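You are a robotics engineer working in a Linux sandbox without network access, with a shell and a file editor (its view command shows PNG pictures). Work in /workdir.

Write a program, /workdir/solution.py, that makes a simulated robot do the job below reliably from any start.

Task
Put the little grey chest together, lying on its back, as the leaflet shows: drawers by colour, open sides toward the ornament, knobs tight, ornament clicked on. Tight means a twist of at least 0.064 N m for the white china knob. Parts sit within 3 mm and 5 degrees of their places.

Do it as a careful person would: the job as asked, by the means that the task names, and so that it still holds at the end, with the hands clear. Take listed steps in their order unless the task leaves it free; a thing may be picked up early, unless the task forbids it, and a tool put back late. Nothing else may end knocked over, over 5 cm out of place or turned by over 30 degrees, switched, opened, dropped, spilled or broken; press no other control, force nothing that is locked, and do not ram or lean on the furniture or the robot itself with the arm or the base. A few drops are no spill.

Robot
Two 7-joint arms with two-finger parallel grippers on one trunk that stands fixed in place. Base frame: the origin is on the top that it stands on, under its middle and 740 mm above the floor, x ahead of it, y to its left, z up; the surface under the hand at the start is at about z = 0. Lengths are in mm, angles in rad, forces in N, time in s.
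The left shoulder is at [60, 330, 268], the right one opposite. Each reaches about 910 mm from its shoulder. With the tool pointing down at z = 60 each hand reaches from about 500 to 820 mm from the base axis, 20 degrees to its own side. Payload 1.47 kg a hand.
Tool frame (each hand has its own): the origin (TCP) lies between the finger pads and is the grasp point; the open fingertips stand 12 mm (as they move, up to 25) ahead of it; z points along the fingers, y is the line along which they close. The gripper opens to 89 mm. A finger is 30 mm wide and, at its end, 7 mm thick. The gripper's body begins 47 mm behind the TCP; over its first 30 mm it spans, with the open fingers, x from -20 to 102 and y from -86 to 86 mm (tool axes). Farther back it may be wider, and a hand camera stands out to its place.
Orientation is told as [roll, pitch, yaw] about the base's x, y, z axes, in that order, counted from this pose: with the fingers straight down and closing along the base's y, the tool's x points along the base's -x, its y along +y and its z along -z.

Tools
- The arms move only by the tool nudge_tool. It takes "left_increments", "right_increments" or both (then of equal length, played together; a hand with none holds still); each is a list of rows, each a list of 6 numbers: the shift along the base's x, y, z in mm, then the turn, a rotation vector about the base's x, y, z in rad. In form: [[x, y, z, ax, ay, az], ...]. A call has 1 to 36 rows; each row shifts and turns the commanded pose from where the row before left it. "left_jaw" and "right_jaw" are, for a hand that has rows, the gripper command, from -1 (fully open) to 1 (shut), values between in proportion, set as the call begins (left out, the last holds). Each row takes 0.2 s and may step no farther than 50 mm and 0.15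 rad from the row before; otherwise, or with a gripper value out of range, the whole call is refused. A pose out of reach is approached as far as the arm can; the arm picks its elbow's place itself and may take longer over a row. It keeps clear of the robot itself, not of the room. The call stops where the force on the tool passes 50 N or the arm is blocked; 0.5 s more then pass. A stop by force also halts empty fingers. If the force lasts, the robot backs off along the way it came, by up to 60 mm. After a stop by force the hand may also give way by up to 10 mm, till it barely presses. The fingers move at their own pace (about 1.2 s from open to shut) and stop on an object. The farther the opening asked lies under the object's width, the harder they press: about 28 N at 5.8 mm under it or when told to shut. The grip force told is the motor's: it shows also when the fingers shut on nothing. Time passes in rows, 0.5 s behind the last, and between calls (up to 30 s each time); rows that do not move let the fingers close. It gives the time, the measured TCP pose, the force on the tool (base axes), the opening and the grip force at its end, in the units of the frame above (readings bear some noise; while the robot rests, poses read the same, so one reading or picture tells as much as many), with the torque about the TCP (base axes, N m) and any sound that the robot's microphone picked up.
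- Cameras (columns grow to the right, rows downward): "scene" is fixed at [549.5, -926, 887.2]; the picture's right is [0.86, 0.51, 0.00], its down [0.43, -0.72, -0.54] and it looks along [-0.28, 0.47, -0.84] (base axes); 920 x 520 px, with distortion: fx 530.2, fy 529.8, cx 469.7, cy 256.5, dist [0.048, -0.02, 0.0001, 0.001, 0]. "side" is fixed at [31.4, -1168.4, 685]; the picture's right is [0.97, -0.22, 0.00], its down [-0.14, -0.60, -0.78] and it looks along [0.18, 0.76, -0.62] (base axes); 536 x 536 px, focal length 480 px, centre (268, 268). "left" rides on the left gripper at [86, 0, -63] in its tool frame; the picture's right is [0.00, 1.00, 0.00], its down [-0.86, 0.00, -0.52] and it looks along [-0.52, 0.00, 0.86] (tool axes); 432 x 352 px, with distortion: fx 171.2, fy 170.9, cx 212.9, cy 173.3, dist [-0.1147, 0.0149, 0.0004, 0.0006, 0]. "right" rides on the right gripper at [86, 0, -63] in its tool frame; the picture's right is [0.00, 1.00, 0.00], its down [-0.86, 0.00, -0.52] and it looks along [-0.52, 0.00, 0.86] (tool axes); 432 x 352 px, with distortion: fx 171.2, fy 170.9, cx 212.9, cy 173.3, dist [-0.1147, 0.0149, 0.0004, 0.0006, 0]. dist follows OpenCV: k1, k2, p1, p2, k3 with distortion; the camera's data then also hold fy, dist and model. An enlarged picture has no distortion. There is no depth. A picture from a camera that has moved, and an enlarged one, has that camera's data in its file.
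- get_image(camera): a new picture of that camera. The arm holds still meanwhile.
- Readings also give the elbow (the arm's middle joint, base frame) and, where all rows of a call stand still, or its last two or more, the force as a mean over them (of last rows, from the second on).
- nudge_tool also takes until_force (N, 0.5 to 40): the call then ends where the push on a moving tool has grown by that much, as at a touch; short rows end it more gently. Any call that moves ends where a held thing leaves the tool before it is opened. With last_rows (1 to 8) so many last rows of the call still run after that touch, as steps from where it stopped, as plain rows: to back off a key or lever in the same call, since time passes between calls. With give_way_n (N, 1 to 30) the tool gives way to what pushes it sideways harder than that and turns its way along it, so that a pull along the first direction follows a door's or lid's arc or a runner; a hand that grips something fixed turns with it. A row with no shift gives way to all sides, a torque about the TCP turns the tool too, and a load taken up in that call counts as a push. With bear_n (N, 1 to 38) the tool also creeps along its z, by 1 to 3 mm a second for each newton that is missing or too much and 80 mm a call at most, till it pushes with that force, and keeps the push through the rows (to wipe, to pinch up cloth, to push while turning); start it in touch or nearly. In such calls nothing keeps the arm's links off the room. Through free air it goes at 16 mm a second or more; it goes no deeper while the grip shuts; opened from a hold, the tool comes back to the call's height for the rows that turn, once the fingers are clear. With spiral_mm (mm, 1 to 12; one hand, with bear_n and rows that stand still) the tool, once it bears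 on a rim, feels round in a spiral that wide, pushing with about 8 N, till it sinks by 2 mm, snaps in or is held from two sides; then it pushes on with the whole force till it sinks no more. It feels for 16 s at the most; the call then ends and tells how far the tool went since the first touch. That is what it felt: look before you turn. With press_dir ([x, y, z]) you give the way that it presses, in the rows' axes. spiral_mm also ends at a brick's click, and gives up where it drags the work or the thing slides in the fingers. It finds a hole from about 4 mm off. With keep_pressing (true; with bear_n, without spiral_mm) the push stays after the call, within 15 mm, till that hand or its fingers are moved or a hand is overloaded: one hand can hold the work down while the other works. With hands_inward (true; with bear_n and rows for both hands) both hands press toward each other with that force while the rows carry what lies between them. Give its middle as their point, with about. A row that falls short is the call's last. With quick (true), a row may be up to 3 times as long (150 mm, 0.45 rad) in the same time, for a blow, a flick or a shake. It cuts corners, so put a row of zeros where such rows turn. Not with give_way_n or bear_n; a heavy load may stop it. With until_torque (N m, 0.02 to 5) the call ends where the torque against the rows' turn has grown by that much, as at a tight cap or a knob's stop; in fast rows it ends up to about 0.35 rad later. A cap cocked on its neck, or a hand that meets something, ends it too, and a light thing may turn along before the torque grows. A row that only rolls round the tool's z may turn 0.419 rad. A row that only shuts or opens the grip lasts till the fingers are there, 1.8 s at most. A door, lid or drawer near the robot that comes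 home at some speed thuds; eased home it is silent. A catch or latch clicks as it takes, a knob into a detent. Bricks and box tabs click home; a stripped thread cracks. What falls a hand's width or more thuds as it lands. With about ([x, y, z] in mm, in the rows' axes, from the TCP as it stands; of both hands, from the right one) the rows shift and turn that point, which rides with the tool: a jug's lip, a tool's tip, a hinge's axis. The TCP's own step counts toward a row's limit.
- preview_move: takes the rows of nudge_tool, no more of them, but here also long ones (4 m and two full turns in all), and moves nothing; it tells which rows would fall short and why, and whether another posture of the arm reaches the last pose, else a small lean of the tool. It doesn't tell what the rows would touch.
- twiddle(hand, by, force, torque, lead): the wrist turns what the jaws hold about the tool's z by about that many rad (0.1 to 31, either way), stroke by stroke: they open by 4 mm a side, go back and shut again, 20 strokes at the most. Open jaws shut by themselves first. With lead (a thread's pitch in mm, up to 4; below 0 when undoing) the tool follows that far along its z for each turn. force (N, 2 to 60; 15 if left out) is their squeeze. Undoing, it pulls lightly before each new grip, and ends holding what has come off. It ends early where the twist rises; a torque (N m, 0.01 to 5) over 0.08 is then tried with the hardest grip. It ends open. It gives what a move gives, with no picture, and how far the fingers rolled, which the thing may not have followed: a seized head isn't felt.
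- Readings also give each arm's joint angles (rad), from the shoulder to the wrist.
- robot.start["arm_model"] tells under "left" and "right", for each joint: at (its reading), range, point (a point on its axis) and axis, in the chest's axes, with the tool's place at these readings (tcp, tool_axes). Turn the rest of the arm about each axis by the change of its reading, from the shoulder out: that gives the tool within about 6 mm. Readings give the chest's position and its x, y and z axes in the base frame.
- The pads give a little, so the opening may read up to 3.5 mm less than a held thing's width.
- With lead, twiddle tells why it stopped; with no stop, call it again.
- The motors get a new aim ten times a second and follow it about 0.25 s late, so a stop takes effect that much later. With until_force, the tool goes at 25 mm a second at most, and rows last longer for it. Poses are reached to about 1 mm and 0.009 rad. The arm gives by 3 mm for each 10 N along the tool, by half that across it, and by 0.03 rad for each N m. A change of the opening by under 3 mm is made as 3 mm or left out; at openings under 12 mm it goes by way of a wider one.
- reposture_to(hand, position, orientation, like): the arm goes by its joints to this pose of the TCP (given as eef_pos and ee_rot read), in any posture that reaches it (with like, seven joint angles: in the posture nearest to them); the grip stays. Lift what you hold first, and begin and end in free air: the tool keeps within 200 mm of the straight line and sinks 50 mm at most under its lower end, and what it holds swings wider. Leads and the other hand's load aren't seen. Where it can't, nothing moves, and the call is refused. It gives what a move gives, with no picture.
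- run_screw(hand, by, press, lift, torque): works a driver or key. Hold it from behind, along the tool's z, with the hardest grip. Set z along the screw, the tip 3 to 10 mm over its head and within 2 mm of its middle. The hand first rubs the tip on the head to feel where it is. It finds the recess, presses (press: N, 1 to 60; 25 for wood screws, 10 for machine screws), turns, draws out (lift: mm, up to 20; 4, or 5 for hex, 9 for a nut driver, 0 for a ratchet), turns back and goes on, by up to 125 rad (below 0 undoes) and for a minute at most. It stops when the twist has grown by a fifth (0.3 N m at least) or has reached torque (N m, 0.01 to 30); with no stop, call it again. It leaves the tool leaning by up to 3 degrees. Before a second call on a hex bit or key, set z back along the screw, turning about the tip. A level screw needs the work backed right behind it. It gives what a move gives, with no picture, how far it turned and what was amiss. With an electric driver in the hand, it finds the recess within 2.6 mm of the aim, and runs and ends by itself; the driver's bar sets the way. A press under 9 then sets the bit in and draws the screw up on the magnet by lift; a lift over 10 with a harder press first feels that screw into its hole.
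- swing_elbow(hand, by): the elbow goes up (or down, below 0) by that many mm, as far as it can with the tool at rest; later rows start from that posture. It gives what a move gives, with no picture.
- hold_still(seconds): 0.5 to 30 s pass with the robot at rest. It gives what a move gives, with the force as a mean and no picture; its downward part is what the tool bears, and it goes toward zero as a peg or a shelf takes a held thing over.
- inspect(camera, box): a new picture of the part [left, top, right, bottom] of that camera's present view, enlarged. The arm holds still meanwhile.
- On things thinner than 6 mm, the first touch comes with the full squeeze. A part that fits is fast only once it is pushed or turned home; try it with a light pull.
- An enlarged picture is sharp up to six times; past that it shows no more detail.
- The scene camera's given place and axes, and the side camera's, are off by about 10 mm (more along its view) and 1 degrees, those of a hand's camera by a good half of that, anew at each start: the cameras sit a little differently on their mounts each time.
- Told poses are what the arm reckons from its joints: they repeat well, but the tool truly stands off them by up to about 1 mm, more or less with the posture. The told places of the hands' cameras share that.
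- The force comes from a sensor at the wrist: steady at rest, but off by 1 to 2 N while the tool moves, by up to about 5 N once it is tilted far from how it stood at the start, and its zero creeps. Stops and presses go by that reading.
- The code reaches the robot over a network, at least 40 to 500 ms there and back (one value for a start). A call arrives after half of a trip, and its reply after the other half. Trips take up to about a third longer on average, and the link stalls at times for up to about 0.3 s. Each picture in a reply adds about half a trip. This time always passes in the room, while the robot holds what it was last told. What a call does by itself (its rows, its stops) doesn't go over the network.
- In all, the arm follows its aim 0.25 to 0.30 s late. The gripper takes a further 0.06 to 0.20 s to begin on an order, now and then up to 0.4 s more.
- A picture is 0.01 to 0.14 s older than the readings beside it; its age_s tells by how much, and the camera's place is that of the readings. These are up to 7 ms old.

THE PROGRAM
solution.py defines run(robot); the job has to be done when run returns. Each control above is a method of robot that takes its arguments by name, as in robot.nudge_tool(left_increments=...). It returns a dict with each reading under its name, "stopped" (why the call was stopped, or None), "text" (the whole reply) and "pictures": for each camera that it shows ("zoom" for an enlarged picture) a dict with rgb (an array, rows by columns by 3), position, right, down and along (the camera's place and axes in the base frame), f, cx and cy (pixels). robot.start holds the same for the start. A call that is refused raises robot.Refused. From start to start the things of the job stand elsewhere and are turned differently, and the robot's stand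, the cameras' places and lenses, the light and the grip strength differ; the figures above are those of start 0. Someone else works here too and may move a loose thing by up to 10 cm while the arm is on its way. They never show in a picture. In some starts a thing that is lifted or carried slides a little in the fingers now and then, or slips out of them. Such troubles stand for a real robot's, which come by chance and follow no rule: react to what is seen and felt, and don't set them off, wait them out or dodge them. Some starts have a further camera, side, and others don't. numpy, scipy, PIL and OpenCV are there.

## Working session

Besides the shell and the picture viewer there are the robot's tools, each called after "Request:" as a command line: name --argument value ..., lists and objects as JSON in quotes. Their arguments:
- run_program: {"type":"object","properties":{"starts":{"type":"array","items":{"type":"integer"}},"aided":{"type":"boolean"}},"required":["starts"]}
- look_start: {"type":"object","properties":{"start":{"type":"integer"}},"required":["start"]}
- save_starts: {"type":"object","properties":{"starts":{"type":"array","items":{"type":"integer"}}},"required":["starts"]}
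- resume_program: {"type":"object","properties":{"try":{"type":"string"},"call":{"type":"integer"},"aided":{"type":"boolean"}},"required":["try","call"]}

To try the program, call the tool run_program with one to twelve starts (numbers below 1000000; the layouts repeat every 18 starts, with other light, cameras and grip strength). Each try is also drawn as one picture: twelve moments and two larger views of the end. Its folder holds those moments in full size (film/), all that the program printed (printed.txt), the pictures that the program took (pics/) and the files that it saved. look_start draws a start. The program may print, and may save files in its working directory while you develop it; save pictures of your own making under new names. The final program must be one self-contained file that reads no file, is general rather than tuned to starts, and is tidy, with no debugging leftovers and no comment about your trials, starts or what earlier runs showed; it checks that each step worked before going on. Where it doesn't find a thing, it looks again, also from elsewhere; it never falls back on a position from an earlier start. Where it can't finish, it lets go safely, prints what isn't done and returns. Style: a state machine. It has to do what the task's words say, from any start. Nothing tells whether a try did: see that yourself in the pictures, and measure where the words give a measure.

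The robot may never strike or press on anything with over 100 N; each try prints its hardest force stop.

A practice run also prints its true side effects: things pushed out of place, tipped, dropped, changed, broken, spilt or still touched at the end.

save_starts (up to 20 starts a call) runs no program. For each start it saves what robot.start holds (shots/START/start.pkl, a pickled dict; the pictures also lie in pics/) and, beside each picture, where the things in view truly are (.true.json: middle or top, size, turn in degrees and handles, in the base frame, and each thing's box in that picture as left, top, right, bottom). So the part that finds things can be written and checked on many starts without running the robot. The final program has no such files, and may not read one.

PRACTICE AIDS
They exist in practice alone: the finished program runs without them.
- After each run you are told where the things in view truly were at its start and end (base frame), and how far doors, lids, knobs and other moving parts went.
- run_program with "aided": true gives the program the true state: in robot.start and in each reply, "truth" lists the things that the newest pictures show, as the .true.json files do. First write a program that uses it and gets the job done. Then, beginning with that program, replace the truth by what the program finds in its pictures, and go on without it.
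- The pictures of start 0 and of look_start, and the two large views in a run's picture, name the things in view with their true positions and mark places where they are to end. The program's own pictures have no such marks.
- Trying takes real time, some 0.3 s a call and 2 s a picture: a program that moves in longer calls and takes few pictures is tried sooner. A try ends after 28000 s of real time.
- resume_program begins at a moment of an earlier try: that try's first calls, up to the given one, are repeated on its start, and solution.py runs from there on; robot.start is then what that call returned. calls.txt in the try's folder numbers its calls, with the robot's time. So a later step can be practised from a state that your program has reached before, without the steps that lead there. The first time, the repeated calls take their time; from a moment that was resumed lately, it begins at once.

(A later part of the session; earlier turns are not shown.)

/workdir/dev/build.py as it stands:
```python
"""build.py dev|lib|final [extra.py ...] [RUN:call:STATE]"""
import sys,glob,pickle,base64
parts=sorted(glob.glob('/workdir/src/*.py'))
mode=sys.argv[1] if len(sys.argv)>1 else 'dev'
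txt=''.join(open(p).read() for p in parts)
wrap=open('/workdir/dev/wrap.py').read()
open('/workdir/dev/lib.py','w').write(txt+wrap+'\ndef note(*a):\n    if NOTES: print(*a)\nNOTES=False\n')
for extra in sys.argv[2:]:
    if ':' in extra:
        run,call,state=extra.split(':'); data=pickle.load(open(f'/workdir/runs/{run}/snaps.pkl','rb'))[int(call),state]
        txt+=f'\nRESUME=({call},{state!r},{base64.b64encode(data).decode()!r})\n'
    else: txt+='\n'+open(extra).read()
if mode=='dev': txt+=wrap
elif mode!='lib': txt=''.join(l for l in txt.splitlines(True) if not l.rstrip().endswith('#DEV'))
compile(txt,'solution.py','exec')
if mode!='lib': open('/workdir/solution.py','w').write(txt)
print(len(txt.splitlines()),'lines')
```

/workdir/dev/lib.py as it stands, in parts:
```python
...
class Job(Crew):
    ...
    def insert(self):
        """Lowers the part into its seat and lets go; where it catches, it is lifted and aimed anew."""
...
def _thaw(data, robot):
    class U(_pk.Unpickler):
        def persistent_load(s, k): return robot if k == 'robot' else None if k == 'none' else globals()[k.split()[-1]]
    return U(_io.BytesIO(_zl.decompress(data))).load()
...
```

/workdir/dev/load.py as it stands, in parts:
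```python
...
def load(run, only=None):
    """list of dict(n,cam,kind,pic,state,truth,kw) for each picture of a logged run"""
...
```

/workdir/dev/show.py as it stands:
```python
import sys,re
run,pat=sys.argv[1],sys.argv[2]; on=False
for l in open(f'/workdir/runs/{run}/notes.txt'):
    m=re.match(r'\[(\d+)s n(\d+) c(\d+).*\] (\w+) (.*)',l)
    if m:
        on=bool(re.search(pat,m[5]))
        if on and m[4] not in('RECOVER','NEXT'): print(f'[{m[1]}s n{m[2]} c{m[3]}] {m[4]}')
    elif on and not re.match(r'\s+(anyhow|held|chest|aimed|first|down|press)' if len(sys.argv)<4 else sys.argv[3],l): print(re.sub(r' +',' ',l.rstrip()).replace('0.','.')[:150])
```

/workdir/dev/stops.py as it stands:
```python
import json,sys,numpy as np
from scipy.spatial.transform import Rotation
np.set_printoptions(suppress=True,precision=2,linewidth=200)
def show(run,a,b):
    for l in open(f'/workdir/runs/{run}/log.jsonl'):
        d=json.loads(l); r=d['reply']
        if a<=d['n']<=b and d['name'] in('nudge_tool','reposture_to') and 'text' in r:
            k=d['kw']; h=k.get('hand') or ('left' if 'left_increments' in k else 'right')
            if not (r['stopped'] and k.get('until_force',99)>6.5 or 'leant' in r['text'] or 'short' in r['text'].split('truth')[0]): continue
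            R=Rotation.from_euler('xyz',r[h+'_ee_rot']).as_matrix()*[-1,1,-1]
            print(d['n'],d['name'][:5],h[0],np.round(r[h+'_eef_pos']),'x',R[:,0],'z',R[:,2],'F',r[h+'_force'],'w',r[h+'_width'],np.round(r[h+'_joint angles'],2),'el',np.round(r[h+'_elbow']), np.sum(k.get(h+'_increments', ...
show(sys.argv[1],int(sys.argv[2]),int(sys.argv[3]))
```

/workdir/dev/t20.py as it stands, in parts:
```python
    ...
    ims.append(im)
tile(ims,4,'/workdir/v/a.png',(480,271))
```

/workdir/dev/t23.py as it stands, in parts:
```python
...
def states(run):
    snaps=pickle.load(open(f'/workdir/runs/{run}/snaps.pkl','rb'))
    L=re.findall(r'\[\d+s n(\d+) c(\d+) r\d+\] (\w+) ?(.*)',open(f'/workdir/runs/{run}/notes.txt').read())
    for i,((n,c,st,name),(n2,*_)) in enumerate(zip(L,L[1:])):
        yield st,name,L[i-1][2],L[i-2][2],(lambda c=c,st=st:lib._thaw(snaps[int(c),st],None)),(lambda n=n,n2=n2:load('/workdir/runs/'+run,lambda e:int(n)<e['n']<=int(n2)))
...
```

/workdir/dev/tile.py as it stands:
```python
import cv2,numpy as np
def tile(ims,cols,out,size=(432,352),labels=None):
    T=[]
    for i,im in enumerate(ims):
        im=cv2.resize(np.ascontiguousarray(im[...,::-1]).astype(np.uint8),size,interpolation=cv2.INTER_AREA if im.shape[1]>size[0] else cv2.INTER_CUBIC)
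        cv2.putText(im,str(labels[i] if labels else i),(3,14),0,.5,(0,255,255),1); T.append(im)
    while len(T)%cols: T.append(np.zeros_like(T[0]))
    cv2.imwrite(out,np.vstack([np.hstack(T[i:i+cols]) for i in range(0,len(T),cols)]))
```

```bash
cd /workdir && python dev/show.py 024_start1 'divider' '\s+(anyhow|held|chest|aimed|first|down|press|find|refused)' | grep -v -E 'CARRY|AIM$|INSERT|CHECK|REROUTE' | head -70;  python dev/calls.py 024_start10 262 269 q | cut -c1-330
```

```text
[117s n53 c53] PICK
 errand right [ .7 .11 -. 1.88 . 1.16 1.96] 21 28 False [445. -4. 8.]
 seen .93 114 [ .079 -.315 . . . -.002]
 close .86 436 [-.869 -.274 .472 . .003 -. ]
 grip 5.9 [ .21 -.48 .64] [1.4 .2 .3]
 DROP long divider 148
!!! PICK: the long divider left the fingers
[168s n68 c68] FIND_PART
 examined True 6 6 [455. -1. 41.] [453.7 6.4 57.4] [-. -. 1.]
[227s n97 c97] PICK
 errand right [.7 .15 .01 1.82 . 1.17 1.97] 28 28 False [454. 6. 24.]
 seen .88 125 [-.141 -.141 . -. . .008]
 close .88 486 [-.569 -.002 -.233 . .001 -.001]
 grip 5.9 [ .98 .16 -.02] [ .4 -.4 .3]
[291s n125 c125] PICK
 errand right [ .74 -.01 -. 2.02 . 1.13 -1.15] 21 28 False [407. -16. 8.]
 seen 1.0 60 [-1.766 -.249 . . . -.011]
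 close .92 200 [ .428 -.004 .632 -.001 -. .006]
 grip 5.9 [-.31 -.15 .34] [ .7 -.2 .2]
 DROP right short divider 134
!!! PICK: the right short divider left the fingers
[322s n140 c140] FIND_PART
 examined True 6 4 [469. 6. 3.] [471.4 7.5 21.1] [ .08 -.91 -.41]
[361s n161 c161] PICK
 errand left [ .94 .37 -.72 1.72 .9 1.45 1.76] -17 -12 True [442. 4. 35.]
!!! PICK: the left hand fell short: stopped in row 4 (left hand): the force on the tool passed its limit at 50 N (the readings are from after the stop
[382s n166 c166] PICK
 errand left [ 2.46 -1.51 -1.28 1.72 -.9 1.45 2.91] -32 -12 True [442. 4. 35.]
!!! PICK: the left hand fell short: stopped in row 5 (left hand): the force on the tool changed by as much as was asked; the commanded pose now lies o
[394s n173 c173] PICK
 errand left [ .94 .37 -.72 1.72 .9 1.45 -1.39] -47 26 True [442. 4. 35.]
!!! PICK: the left hand fell short: stopped in row 5 (left hand): the force on the tool changed by as much as was asked; the commanded pose now lies o
[412s n180 c180] PICK
 errand left [ 2.46 -1.51 -1.28 1.72 -.9 1.45 -.23] -62 26 True [442. 4. 35.]
 seen .94 76 [ .861 1.07 . -. -. .003]
 close .95 288 [-.48 -.074 .475 .002 .001 -.002]
!!! PICK: the left hand fell short: stopped in row 2 (left hand): the force on the tool changed by as much as was asked; the commanded pose now lies o
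[431s n190 c190] PICK
!!! PICK: no hand has room to take the right short divider
[431s n190 c190] FIND_PART
 examined True 6 4 [469. 6. 3.] [471.3 7.5 21.2] [ .08 -.9 -.42]
[490s n218 c218] PICK
 errand left [ .92 .37 -.71 1.72 .9 1.46 1.76] -18 -13 True [441. 4. 35.]
 seen .84 118 [ .392 .978 . . . -.002]
 close .91 382 [ .355 -.282 -.387 -.004 -.001 .002]
!!! PICK: the left hand fell short: stopped in row 3 (left hand): the force on the tool changed by as much as was asked; the commanded pose now lies o
[516s n227 c227] PICK
 errand left [ 2.47 -1.51 -1.28 1.71 -.9 1.46 2.91] -35 -13 True [442. 5. 35.]
 seen .83 118 [ .118 1.482 . -. -. -.001]
 close .93 382 [ .244 -.312 -.786 -.001 -.001 .003]
!!! PICK: the left hand fell short: stopped in row 4 (left hand): the force on the tool changed by as much as was asked; the commanded pose now lies o
[536s n239 c239] PICK
 errand left [ .92 .37 -.71 1.72 .9 1.46 -1.38] -50 26 True [443. 6. 35.]
 seen .94 76 [-.407 -1.798 . -. -. -. ]
 close .95 289 [-.336 .019 .991 -.001 .001 -.005]
!!! PICK: the left hand fell short: stopped in row 3 (left hand): the force on the tool changed by as much as was asked; the commanded pose now lies o
[562s n251 c251] PICK
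 errand left [ 2.47 -1.51 -1.28 1.71 -.9 1.46 -.23] -65 26 True [442. 5. 35.]
 seen .95 76 [ .75 1.311 . -. . .006]
 close .96 288 [-.369 -.073 .501 .001 . -.003]
 grip 65.9 [ .47 -.06 -1.21] [. .2 3. ]
[594s n267 c267] SET_ASIDE
 aside [ 2.18 -.02 -4.55] [ .4 -.7 1.1] [ 347. -183. 3.]
[612s n276 c276] PICK
 errand left [.99 .52 . 1.31 . 1.32 .21] 28 -3 True [ 347. -183. 3.]
 seen .95 76 [-.581 .069 . -. . -.01 ]
 close .9 348 [-.511 -.054 .946 .004 .006 . ]
 grip 65.9 [ .15 -.08 -.2 ] [-.2 . .3]
[637s n290 c290] SET_ASIDE
 aside [.73 .16 .31] [-.7 -2.3 1.2] [ 287. -257. 55.]
262 nudge_t l 5r [ 28.22  -1.59 -45.05][ 0  0 -5] until_force=15 -> t562.6 [311.0, -206.3, 115.7] [0.553, -0.003, -1.69] F[0.0, 0.5, -1.6] T[-0.09, -0.12, -0.04] w21.6 q[-2.89 -1.18 -1.65  1.86 -1.73  1.6  -2.74] left joints allow a turn about the tool's z of: [0.175, -6.109]
263 nudge_t l 8r [ 16.82  -2.17 -26.98][ 0 -1  1] until_force=6 -> t564.9 [327.8, -209.3, 88.9] [0.553, -0.003, -1.69] F[-0.1, 0.4, -1.3] T[-0.07, -0.1, -0.03] w22.0 q[-2.89 -1.23 -1.7   1.83 -1.78  1.57 -2.74] left joints allow a turn about the tool's z of: [0.175, -6.109]
264 nudge_t l 1r [0. 0. 0.][0 0 0] left_jaw=1.0 -> t570.6 [327.6, -209.3, 89.0] [0.559, -0.002, -1.691] F[-0.1, 0.6, -1.3] T[-0.08, 0.0, -0.05] w13.7 q[-2.89 -1.23 -1.7   1.84 -1.79  1.57 -2.74] left joints allow a turn about the tool's z of: [0.175, -6.109]
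265 nudge_t l 1r [0. 0. 0.][0 0 0] left_jaw=0.5 -> t572.0 [327.5, -209.3, 88.9] [0.559, -0.002, -1.691] F[0.1, 0.6, -1.7] T[-0.08, -0.12, -0.05] w22.3 q[-2.89 -1.23 -1.7   1.84 -1.79  1.57 -2.74] left joints allow a turn about the tool's z of: [0.175, -6.109]
266 nudge_t l 7r [-44.61   5.19  72.18][0 0 0]  -> t574.2 [282.7, -203.7, 160.9] [0.559, -0.002, -1.691] F[0.3, 0.3, -1.6] T[-0.06, -0.09, -0.02] w22.3 q[-2.88 -1.13 -1.56  1.86 -1.65  1.68 -2.72] left joints allow a turn about the tool's z of: [0.175, -5.76]
267 nudge_t l 4r [ 0.03 -1.13 78.96][0 0 0]  -> t575.8 [283.0, -205.1, 239.7] [0.559, -0.004, -1.691] F[0.2, 0.5, -1.6] T[-0.08, -0.1, -0.05] w22.3 q[-2.87 -1.05 -1.45  1.76 -1.56  1.77 -2.82] left joints allow a turn about the tool's z of: [0.175, -5.76]
268 repostu l to [181. -60. 736.] like [-2.83 -0.78 -0.64  0.6  -0.73  1.94 -0.71] -> t579.1 [181.2, -60.5, 735.6] [-0.398, 0.95, 0.246] F[3.2, -0.4, 0.8] T[0.12, 0.17, -0.31] w22.3 q[-2.85 -0.78 -0.65  0.62 -0.71  1.92 -0.71] 
269 repostu l to [-311.  287.  710.] like [-2.57 -0.36 -0.32  1.14 -0.36  1.66 -0.35] -> t581.6 [-78.9, 81.4, 834.0] [0.965, 0.871, 1.25] F[6.8, -1.8, 2.8] T[0.14, -0.05, -0.29] w29.2 q[-2.74 -0.7  -0.49  0.92 -0.28  1.61  0.37] stops so far: 1, the hardest at 54 N | stopped (left hand): the force on the tool passed its limit at
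```

```bash
cd /workdir && cat dev/t23.py | head -30; cat > dev/t43.py <<'EOF'
import sys,glob; sys.path.insert(0,'/workdir/dev')
from util import *
import t23
ims=[]
for run in sorted(glob.glob('/workdir/runs/024*')):
    snaps=pickle.load(open(run+'/snaps.pkl','rb'))
    key=[k for k in snaps if k[1]=='NEXT'][0]
    d=lib._thaw(snaps[key],None); b=d['bench']
    im=np.repeat(((b.bare>0)*200).astype(np.uint8)[...,None],3,2)
    o=b.floor_plan.origin; c=b.floor_plan.cell
    for x in (380,470): im[:,int((x-o[0])/c)]=(255,0,0)
    for y in range(-1000,861,200): im[int((y-o[1])/c)%len(im),:8]=(0,255,0)
    ims.append(cv2.resize(im[::-1],None,fx=1.35,fy=1.8,interpolation=cv2.INTER_NEAREST))
cv2.imwrite('/workdir/v/a.png',np.hstack(ims)[...,::-1])
EOF
python dev/build.py lib && python dev/t43.py
```

```text
from util import *
import re
np.set_printoptions(suppress=True,linewidth=200,precision=2)
def states(run):
    snaps=pickle.load(open(f'/workdir/runs/{run}/snaps.pkl','rb'))
    L=re.findall(r'\[\d+s n(\d+) c(\d+) r\d+\] (\w+) ?(.*)',open(f'/workdir/runs/{run}/notes.txt').read())
    for i,((n,c,st,name),(n2,*_)) in enumerate(zip(L,L[1:])):
        yield st,name,L[i-1][2],L[i-2][2],(lambda c=c,st=st:lib._thaw(snaps[int(c),st],None)),(lambda n=n,n2=n2:load('/workdir/runs/'+run,lambda e:int(n)<e['n']<=int(n2)))
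def orn(a,b,h): return Shape(boxes=[((-a,-b,0),(a,b,h))],lines=prism([(0,0),(a,0),(a,h),(0,h)],b))
if __name__=='__main__':
  G=[]
  for run in ['020_start48','020_start37','020_start39']:
    k=0
    for st,name,p1,p2,J,es in states(run):
        if name=='ornament' and st=='AIM' and p1=='CARRY' and p2=='PICK' and k<3:
            k+=1; J=J(); es=es(); arm=J['arm']; e=[e for e in es if e['kind']=='zoom'][0]
            T=toolpose(e['state'],arm.name); G.append((run[-2:],[mkview(e,arm.mount)],T,arm.held))
  pickle.dump(G,open('/tmp/G.pkl','wb'))
  for dims in ((49.75,10.7,11),(50,11,11),(50,11,12),(50,10.8,12),(50,11,13)):
    S=orn(*dims); print(dims)
    for r,V,T,held in G:
        hinge=T@frame(Z*(fingertips_ahead(22)-6))
        f=fit(V,S,T@held,np.array([2.1,2.1,.05,.001,.001,.004]),hinge=hinge); v=V[0]
        E=Edges(v,v.pose,S,f.pose,(),f.pose); o,c=E.nearest(1.5); p,t=outline(v,v.pose,S,f.pose,()); near=np.sign((inverse(f.pose)@v.pose)[0,3])
        def m(mask,ax): 
            mask=mask&(c>.3); return np.median((o/E.by_pose[:,ax]*np.sign(p[:,ax]))[mask]) if mask.sum()>1 else np.nan
        ends=abs(t[:,1])>.9; side=(abs(t[:,0])>.9)&(p[:,2]>5)
        g=fit(V,S,f.pose,np.array([3,.5,3,.001,.002,.004]),hinge=hinge)
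        with np.errstate(all='ignore'): print('  ',r,np.array([m(ends&(p[:,0]*near>0)&(p[:,2]<1),0),m(ends&(p[:,0]*near>0)&(p[:,2]>1),0),m(ends&(p[:,0]*near<0),0),(m(side&(p[:,0]*near>0)&(p[:,1]>0),1)+m(side&(p[:,0]*near>0)&(p[:,1]<0),1))/2,(m(side&(p[:,0]*near<0)&(p[:,1]>0),1)+m(side&(p[:,0]*near<0)&(p[:,1]<0),1))/2]),round(f.support,2),difference(inverse(T)@f.pose,held)[:3],difference(inverse(T)@g.pose,held)[:3],round(g.support,2))
2022 lines
```

View /workdir/v/a.png

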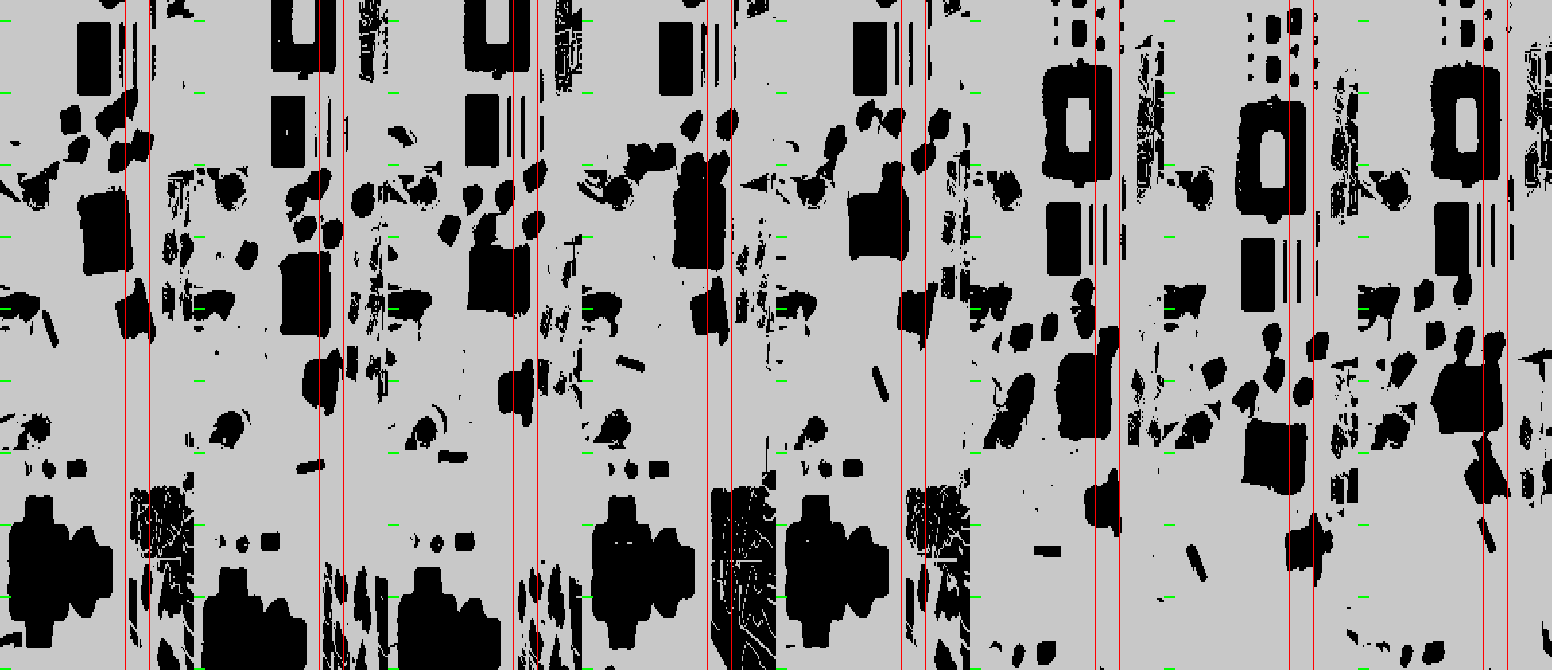

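```bash
cd /workdir && cat > dev/pics.py <<'EOF'
"""pics.py RUN n0 n1 [kind]: tiles the pictures taken between two calls."""
import sys; sys.path.insert(0,'/workdir/dev')
from util import *
run,a,b=sys.argv[1],int(sys.argv[2]),int(sys.argv[3])
es=load('/workdir/runs/'+run,lambda e:a<=e['n']<=b)
if len(sys.argv)>4: es=[e for e in es if e['kind'] in sys.argv[4].split(',')]
ims=[]
for e in es[:12]:
    im=cv2.resize(np.asarray(e['pic']['rgb']).astype(np.uint8),(400,326)); cv2.putText(im,str(e['n']),(4,20),0,.7,(255,255,0),2); ims.append(im)
while len(ims)%4: ims.append(np.zeros_like(ims[0]))
cv2.imwrite('/workdir/v/a.png',np.vstack([np.hstack(ims[i:i+4]) for i in range(0,len(ims),4)])[...,::-1]); print(len(es))
EOF
python dev/pics.py 024_start10 168 266 zoom
```

```text
11
```

View /workdir/v/a.png

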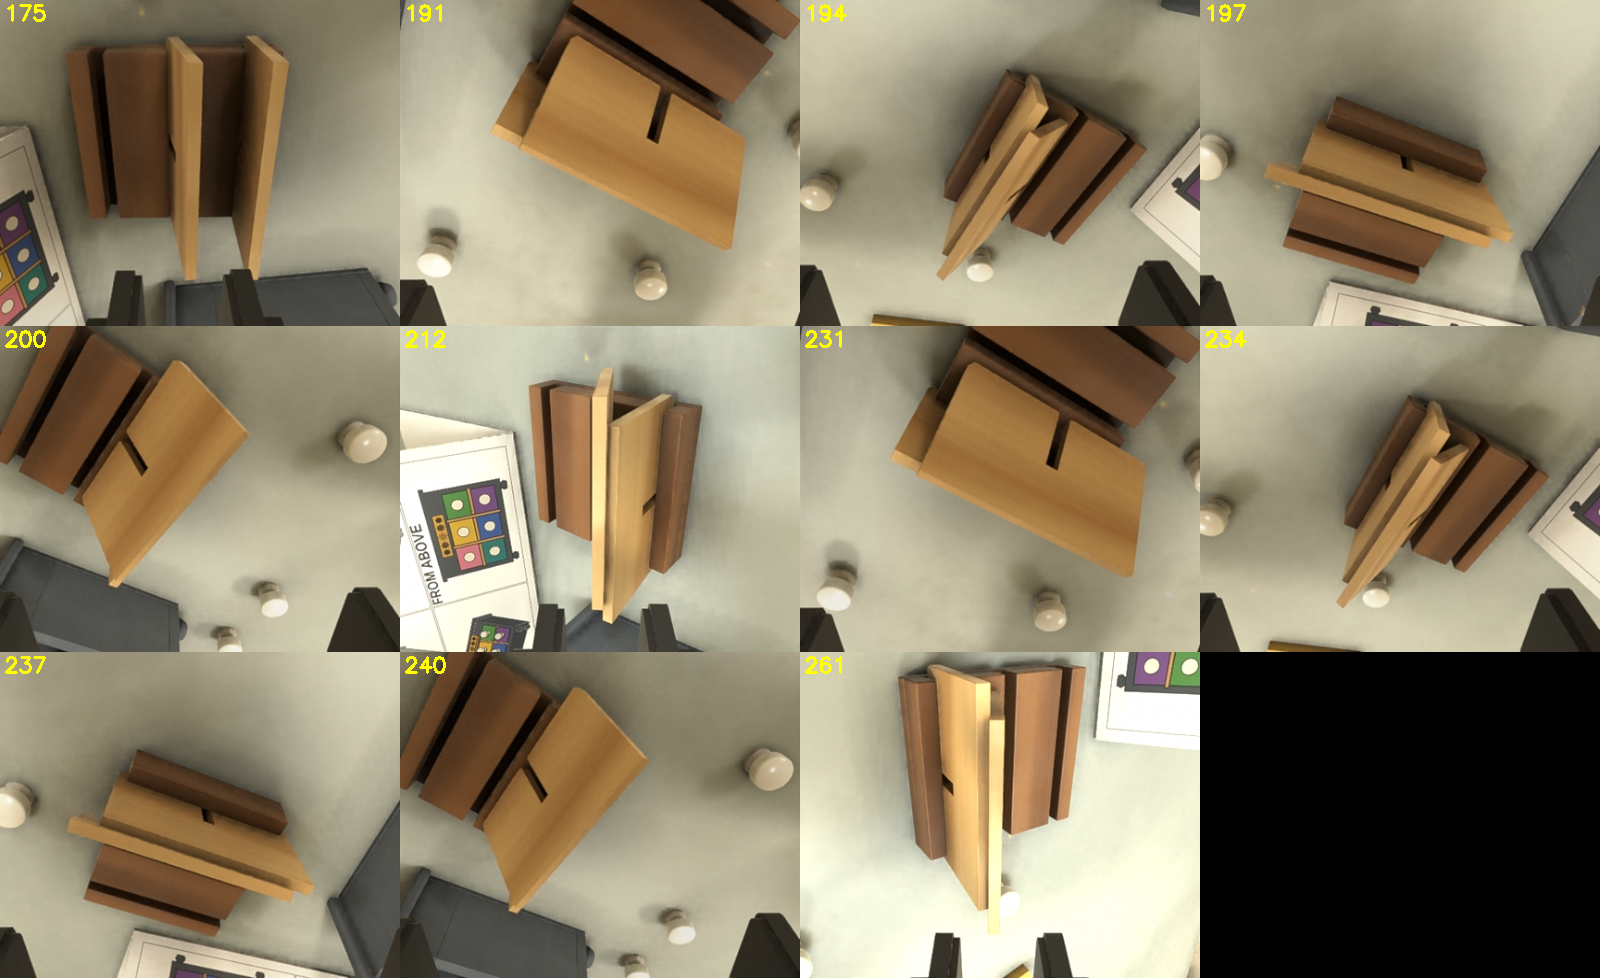

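```bash
cd /workdir && F='\s+(anyhow|held|chest|aimed|first|down|press|find|refused)'; python dev/show.py 024_start4 'divider|(green|yellow|pink) drawer$' "$F" | grep -v -E 'CARRY|AIM$|INSERT|CHECK|REROUTE|seen|close|grip' | head -90; python dev/stops.py 024_start4 0 800 | cut -c1-250
```

```text
[109s n49 c49] PICK
 errand right [-.5 -.1 -. 2.12 . 1.12 -2.16] -3 28 False [ 446. -541. 8.]
 DROP long divider 106
!!! PICK: the long divider left the fingers
[178s n69 c69] FIND_PART
 examined True 6 4 [ 458. -541. 41.] [ 459.1 -55.1 58.6] [-. -.01 1. ]
[210s n87 c87] PICK
 errand right [-.47 -.06 -.04 2.08 . 1.12 -2.16] 4 28 False [ 459. -55. 26.]
[285s n117 c117] PICK
 errand right [-.55 -.21 -. 2.23 . 1.12 -2.21] 11 28 False [ 407. -544. 8.]
 DROP right short divider 144
!!! PICK: the right short divider left the fingers
[313s n132 c132] FIND_PART
 examined True 6 4 [ 403. -543. 3.] [ 404.5 -549.3 28.2] [-. 1. -.]
[348s n150 c150] PICK
!!! PICK: no hand has room to take the right short divider
[348s n150 c150] DRAG
 drag 5 right [ 405. -549. 72.] [ 3. -26. .]
[386s n159 c159] FIND_PART
 examined True 6 4 [ 366. -552. 33.] [ 419.4 -563.5 28.2] [-. -1. -.01]
[419s n177 c177] PICK
!!! PICK: no hand has room to take the right short divider
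[419s n177 c177] DRAG
 drag 7 right [ 419. -564. 72.] [4. 4. .]
[455s n186 c186] FIND_PART
 examined True 6 4 [ 386. -557. 33.] [ 433.1 -563.4 28.3] [ . 1. -.]
[489s n204 c204] PICK
 errand right [-.87 .48 .02 1.38 .3 1.74 -2.54] -23 1 True [ 40. -567. 28.]
[528s n218 c218] SET_ASIDE
 aside [-3.95 -.44 -2.69] [-.3 -.1 1.8] [217. 2. 55.]
[548s n227 c227] PICK
 errand left [ 2.7 -1.05 -1.59 1.67 -.3 1.78 -1.87] 26 15 True [217. 2. 55.]
[590s n247 c247] SET_ASIDE
!!! SET_ASIDE: the left arm cannot go down from this posture
[598s n252 c251] SET_ASIDE
!!! SET_ASIDE: the left arm cannot go down from this posture
[617s n263 c258] SET_ASIDE
 aside [-5.6 -.34 -6.3 ] [ .1 -.1 1. ] [43. 2. .]
[643s n280 c271] PICK
 errand right [ .76 .12 . 1.86 . 1.16 -.81] 28 28 False [43. 2. .]
[789s n390 c381] SET_ASIDE
 aside [-.21 -.03 -6.45] [ .3 -.3 1.2] [25. 2. .]
[806s n399 c390] PICK
 errand right [ 1.07 -.24 -. 2.26 . 1.12 -1.28] 28 28 False [25. 2. .]
!!! PICK: the right short divider lies otherwise than it did
[816s n408 c399] PICK
 errand right [ 1.02 -.26 -. 2.28 . 1.12 -1.34] 28 28 False [266. 5. .]
[870s n437 c428] PICK
 errand right [-.62 -.32 -. 2.33 . 1.13 -2.28] 28 28 False [ 367. -548. 8.]
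 DROP left short divider 168
!!! PICK: the left short divider left the fingers
[901s n453 c444] FIND_PART
 examined True 6 4 [ 398. -60. 33.] [ 402.9 -609.7 53.2] [ .41 -. .91]
[935s n471 c462] PICK
 errand right [-.7 .3 -.22 1.62 .3 1.58 .55] 18 28 False [ 402. -596. 23.]
[1004s n506 c497] PICK
 errand right [ 1.07 -.56 -. 2.52 . 1.18 1.28] 28 28 False [208. -57. .]
[1063s n539 c530] PICK
 errand left [ 1.45 -.11 -.24 2.18 .3 .97 1.84] 26 28 True [ 113. -218. .]
 DROP yellow drawer 81
!!! PICK: the yellow drawer left the fingers
[1108s n558 c549] FIND_PART
 examined True 5 3 [ 113. -222. 35.] [ 112.5 -224. 35. ] [. . 1.]
[1165s n584 c575] PICK
 errand left [ 1.46 -.11 -.25 2.17 .3 .97 1.84] 26 28 True [ 113. -224. .]
[1203s n598 c589] SET_ASIDE
 aside [-.48 .47 -.32] [-.6 .1 .2] [25. 2. .]
[1221s n606 c597] PICK
 errand right [ 1.07 -.24 -. 2.26 . 1.12 .29] 28 28 False [25. 2. .]
[1292s n644 c635] PICK
 errand left [ .85 .31 . 1.61 . 1.22 -.77] 28 18 True [431. -93. .]
 DROP pink drawer 91
!!! PICK: the pink drawer left the fingers
[1337s n663 c654] FIND_PART
 examined True 6 4 [46. -78. 24.] [46.2 -77.5 24.2] [. 1. .]
[1384s n686 c677] PICK
 errand left [.77 .43 . 1.44 . 1.27 .45] 1 -11 True [427. -66. 24.]
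!!! PICK: the left hand fell short: stopped in row 8 (left hand): the force on the tool changed by as much as was asked; the commanded pose now lies o
[1424s n701 c692] PICK
 errand right [ .52 .06 -. 1.94 . 1.14 .84] 1 8 True [426. -68. 24.]
!!! PICK: the right hand fell short: stopped in row 8 (right hand): the force on the tool changed by as much as was asked; the commanded pose now lies
[1458s n718 c709] PICK
 errand right [-.14 .37 .63 1.59 . 1.46 .81] -17 -17 True [426. -67. 24.]
!!! PICK: the right hand fell short: out of reach
[1475s n728 c719] PICK
 errand left [.62 .7 .21 1. . 1.72 .47] -7 -5 True [426. -67. 24.]
[1518s n749 c740] SET_ASIDE
 aside [ 1.15 -.22 -32.9 ] [ 1.3 -3.2 5.9] [43. 2. .]
[1542s n762 c752] PICK
 errand left [ .7 .04 -. 1.96 . 1.14 -.87] 24 28 False [43. 2. .]
761 nudge l [431.  64.  42.] x [ 0.01 -0.29  0.96] z [ 0.   -0.96 -0.29] F [1.3, -3.2, 5.9] w 56.4 [ 2.14 -1.83 -1.75  1.96  2.4  -0.61  1.9 ] el [255. 538. 183.] [  1. -79. -17.] row 11 (left hand): F changed by as much as was asked; the commanded p
```

```bash
cd /workdir && F='\s+(anyhow|held|chest|aimed|first|down|press|find|refused)'; python dev/show.py 024_start8 'divider' "$F" | grep -v -E 'CARRY|AIM$|INSERT|CHECK|REROUTE|grip' | head -90; python dev/stops.py 024_start8 0 540 | cut -c1-250
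```

```text
[118s n49 c49] PICK
 errand right [-.32 -.33 -. 2.34 . 1.13 -2.48] 7 28 False [ 415. -449. 8.]
 seen 1.0 124 [-.099 .589 . . . -.001]
 close 1.0 446 [ .451 .061 .179 .001 -.003 .001]
 DROP long divider 122
!!! PICK: the long divider left the fingers
[190s n69 c69] FIND_PART
 examined True 6 4 [ 437. -442. 3.] [ 439.3 -439.5 21.8] [ .04 -.88 -.48]
[227s n86 c86] PICK
 errand right [-2.07 -1.59 1.07 1.77 .9 2.17 .05] -27 26 True [ 414. -453. 38.]
 seen .95 129 [-.349 -.089 . -. . .003]
 close .93 342 [-.036 .177 1.051 .001 . -.001]
[271s n101 c101] SET_ASIDE
 aside [-1.03 -.54 -.35] [ .8 -.2 .5] [ 31. -577. 95.]
[292s n110 c110] PICK
 errand right [-1.2 .57 .06 1.3 .3 2.01 -2.69] 26 23 True [ 31. -577. 95.]
 seen .36 133 [ 2.134 .307 . . -. -.183]
 close .39 326 [ .25 -.749 -.977 -.001 . -.011]
!!! PICK: what lies there does not look like the long divider
[310s n120 c120] FIND_PART
 examined True 5 4 [ 443. -656. 95.] [ 394.9 -604.3 16.2] [ .11 -.99 .08]
[354s n139 c139] PICK
 errand right [-.53 -.85 -.57 2.78 . .74 -1.01] 28 28 True [ 395. -571. 14.]
 seen .92 130 [ .444 .087 . . -. .003]
 close .94 611 [-.209 -.476 -.37 .001 -.004 -. ]
[392s n153 c153] SET_ASIDE
 aside [-1.32 -.59 -1.31] [.3 . .3] [40. -43. 95.]
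[408s n160 c160] PICK
 errand left [ 1.52 -.82 -1.12 2.59 . .59 -1.16] 28 28 True [40. -43. 95.]
 seen .83 94 [-2.8 -.399 . . . -.026]
 close .78 349 [-.103 .931 -.017 .002 -.001 .005]
[448s n180 c180] SET_ASIDE
 aside [.19 1.24 .11] [ 1.1 -1.1 .3] [40. 5. .]
[469s n188 c188] PICK
 errand right [ .84 .13 . 1.85 . 1.16 -.73] 28 28 False [40. 5. .]
 seen 1.0 136 [ 1.623 -1.602 . . . .001]
 close .96 496 [ .425 -.221 -.127 -. -.006 . ]
[546s n224 c224] PICK
 errand right [-.51 -.49 . 2.46 . 1.16 .47] 21 28 False [ 348. -493. 8.]
 seen .95 64 [-.414 -.362 . . . .005]
 close .97 200 [-.486 .031 .466 .001 .002 .002]
 DROP right short divider 144
!!! PICK: the right short divider left the fingers
[575s n239 c239] FIND_PART
 examined True 6 5 [ 387. -467. 41.] [ 347.8 -489.7 27.5] [. 1. .]
[611s n258 c258] PICK
!!! PICK: no hand has room to take the right short divider
[611s n258 c258] DRAG
 drag 5 right [ 348. -49. 71.] [-39. 8. .]
[650s n267 c267] FIND_PART
 examined True 6 4 [ 372. -471. 33.] [ 319.6 -483.9 27.5] [-. -1. .01]
[684s n285 c285] PICK
 errand right [ .05 -.62 .19 2.64 2.65 -.96 -1.67] -1 11 True [ 292. -502. 27.]
!!! PICK: the right arm cannot go down from this posture
[705s n290 c290] PICK
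 errand right [ .38 -.52 -.34 2.48 2.65 -1.06 -1.85] -4 10 True [ 292. -502. 27.]
 seen 1.0 89 [ .289 -.743 . -. -. .002]
 close .99 307 [-.218 -.028 .142 . . -. ]
[730s n303 c303] SET_ASIDE
!!! SET_ASIDE: the right hand fell short: stopped in row 3 (right hand): the force on the tool changed by as much as was asked; the commanded pose now
[744s n310 c309] SET_ASIDE
 aside [ 3.2 -.06 .37] [ .1 -.1 -.3] [43. 23. 55.]
[766s n319 c318] PICK
 errand left [ 1.25 .47 -.47 1.41 . 1.52 -.77] 25 15 True [43. 23. 55.]
 seen .93 44 [-2.183 -3.029 . -. -. .013]
 close .79 212 [-1.037 1.126 -.677 -.001 .001 .012]
[807s n338 c337] SET_ASIDE
 aside [ 1.36 .05 -. ] [ 1. -.9 .2] [40. 2. .]
[837s n354 c350] PICK
 errand left [ .74 -.04 -. 2.05 . 1.13 -.83] 28 28 False [40. 2. .]
 seen 1.0 57 [-.112 -2.028 . . . -.001]
 close 1.0 176 [-.303 -.036 .669 .001 .001 .001]
[906s n389 c385] PICK
 errand right [-.41 -.41 . 2.41 . 1.15 .57] 26 28 False [ 382. -471. 8.]
 seen .62 60 [-6.872 1.002 . . . -.04 ]
 close .66 202 [ .972 -3.512 -.095 -.001 .001 .016]
 DROP left short divider 161
!!! PICK: the left short divider left the fingers
[954s n410 c406] FIND_PART
 examined True 6 4 [ 445. -438. 3.] [ 439. -433.3 17.4] [ .14 .97 -.21]
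[990s n428 c424] PICK
 errand right [ .33 -.3 -.35 2.28 -.3 1.27 -2.48] -10 -7 True [ 422. -461. 24.]
 seen .64 72 [2.567 .35 . . . .055]
 close .61 325 [-.453 -.841 1.323 -.001 -.001 -.009]
[1029s n440 c436] SET_ASIDE
 aside [ .06 .35 -.21] [-.4 .5 .3] [453. 43. 55.]
[1054s n450 c445] PICK
 errand right [ .79 -.46 -.05 2.67 . .38 -.04] 28 9 True [453. 43. 55.]
 seen .9 79 [-45.812 -49.42 . -. -. -3.053]
 close .91 160 [ .303 .839 -.566 . -. .002]
310 nudge r [306. -11. 157.] x [-0.3   0.01 -0.95] z [ 0.95  0.   -0.3 ] F [-0.3, 0.1, -0.7] w 66.4 [-0.09 -1.26  1.69  2.78 -0.04  0.27 -1.43] el [-216. -253.  350.] [ -1.   1. -44.] row 3 (right hand): F changed by as much as was asked; the command
```

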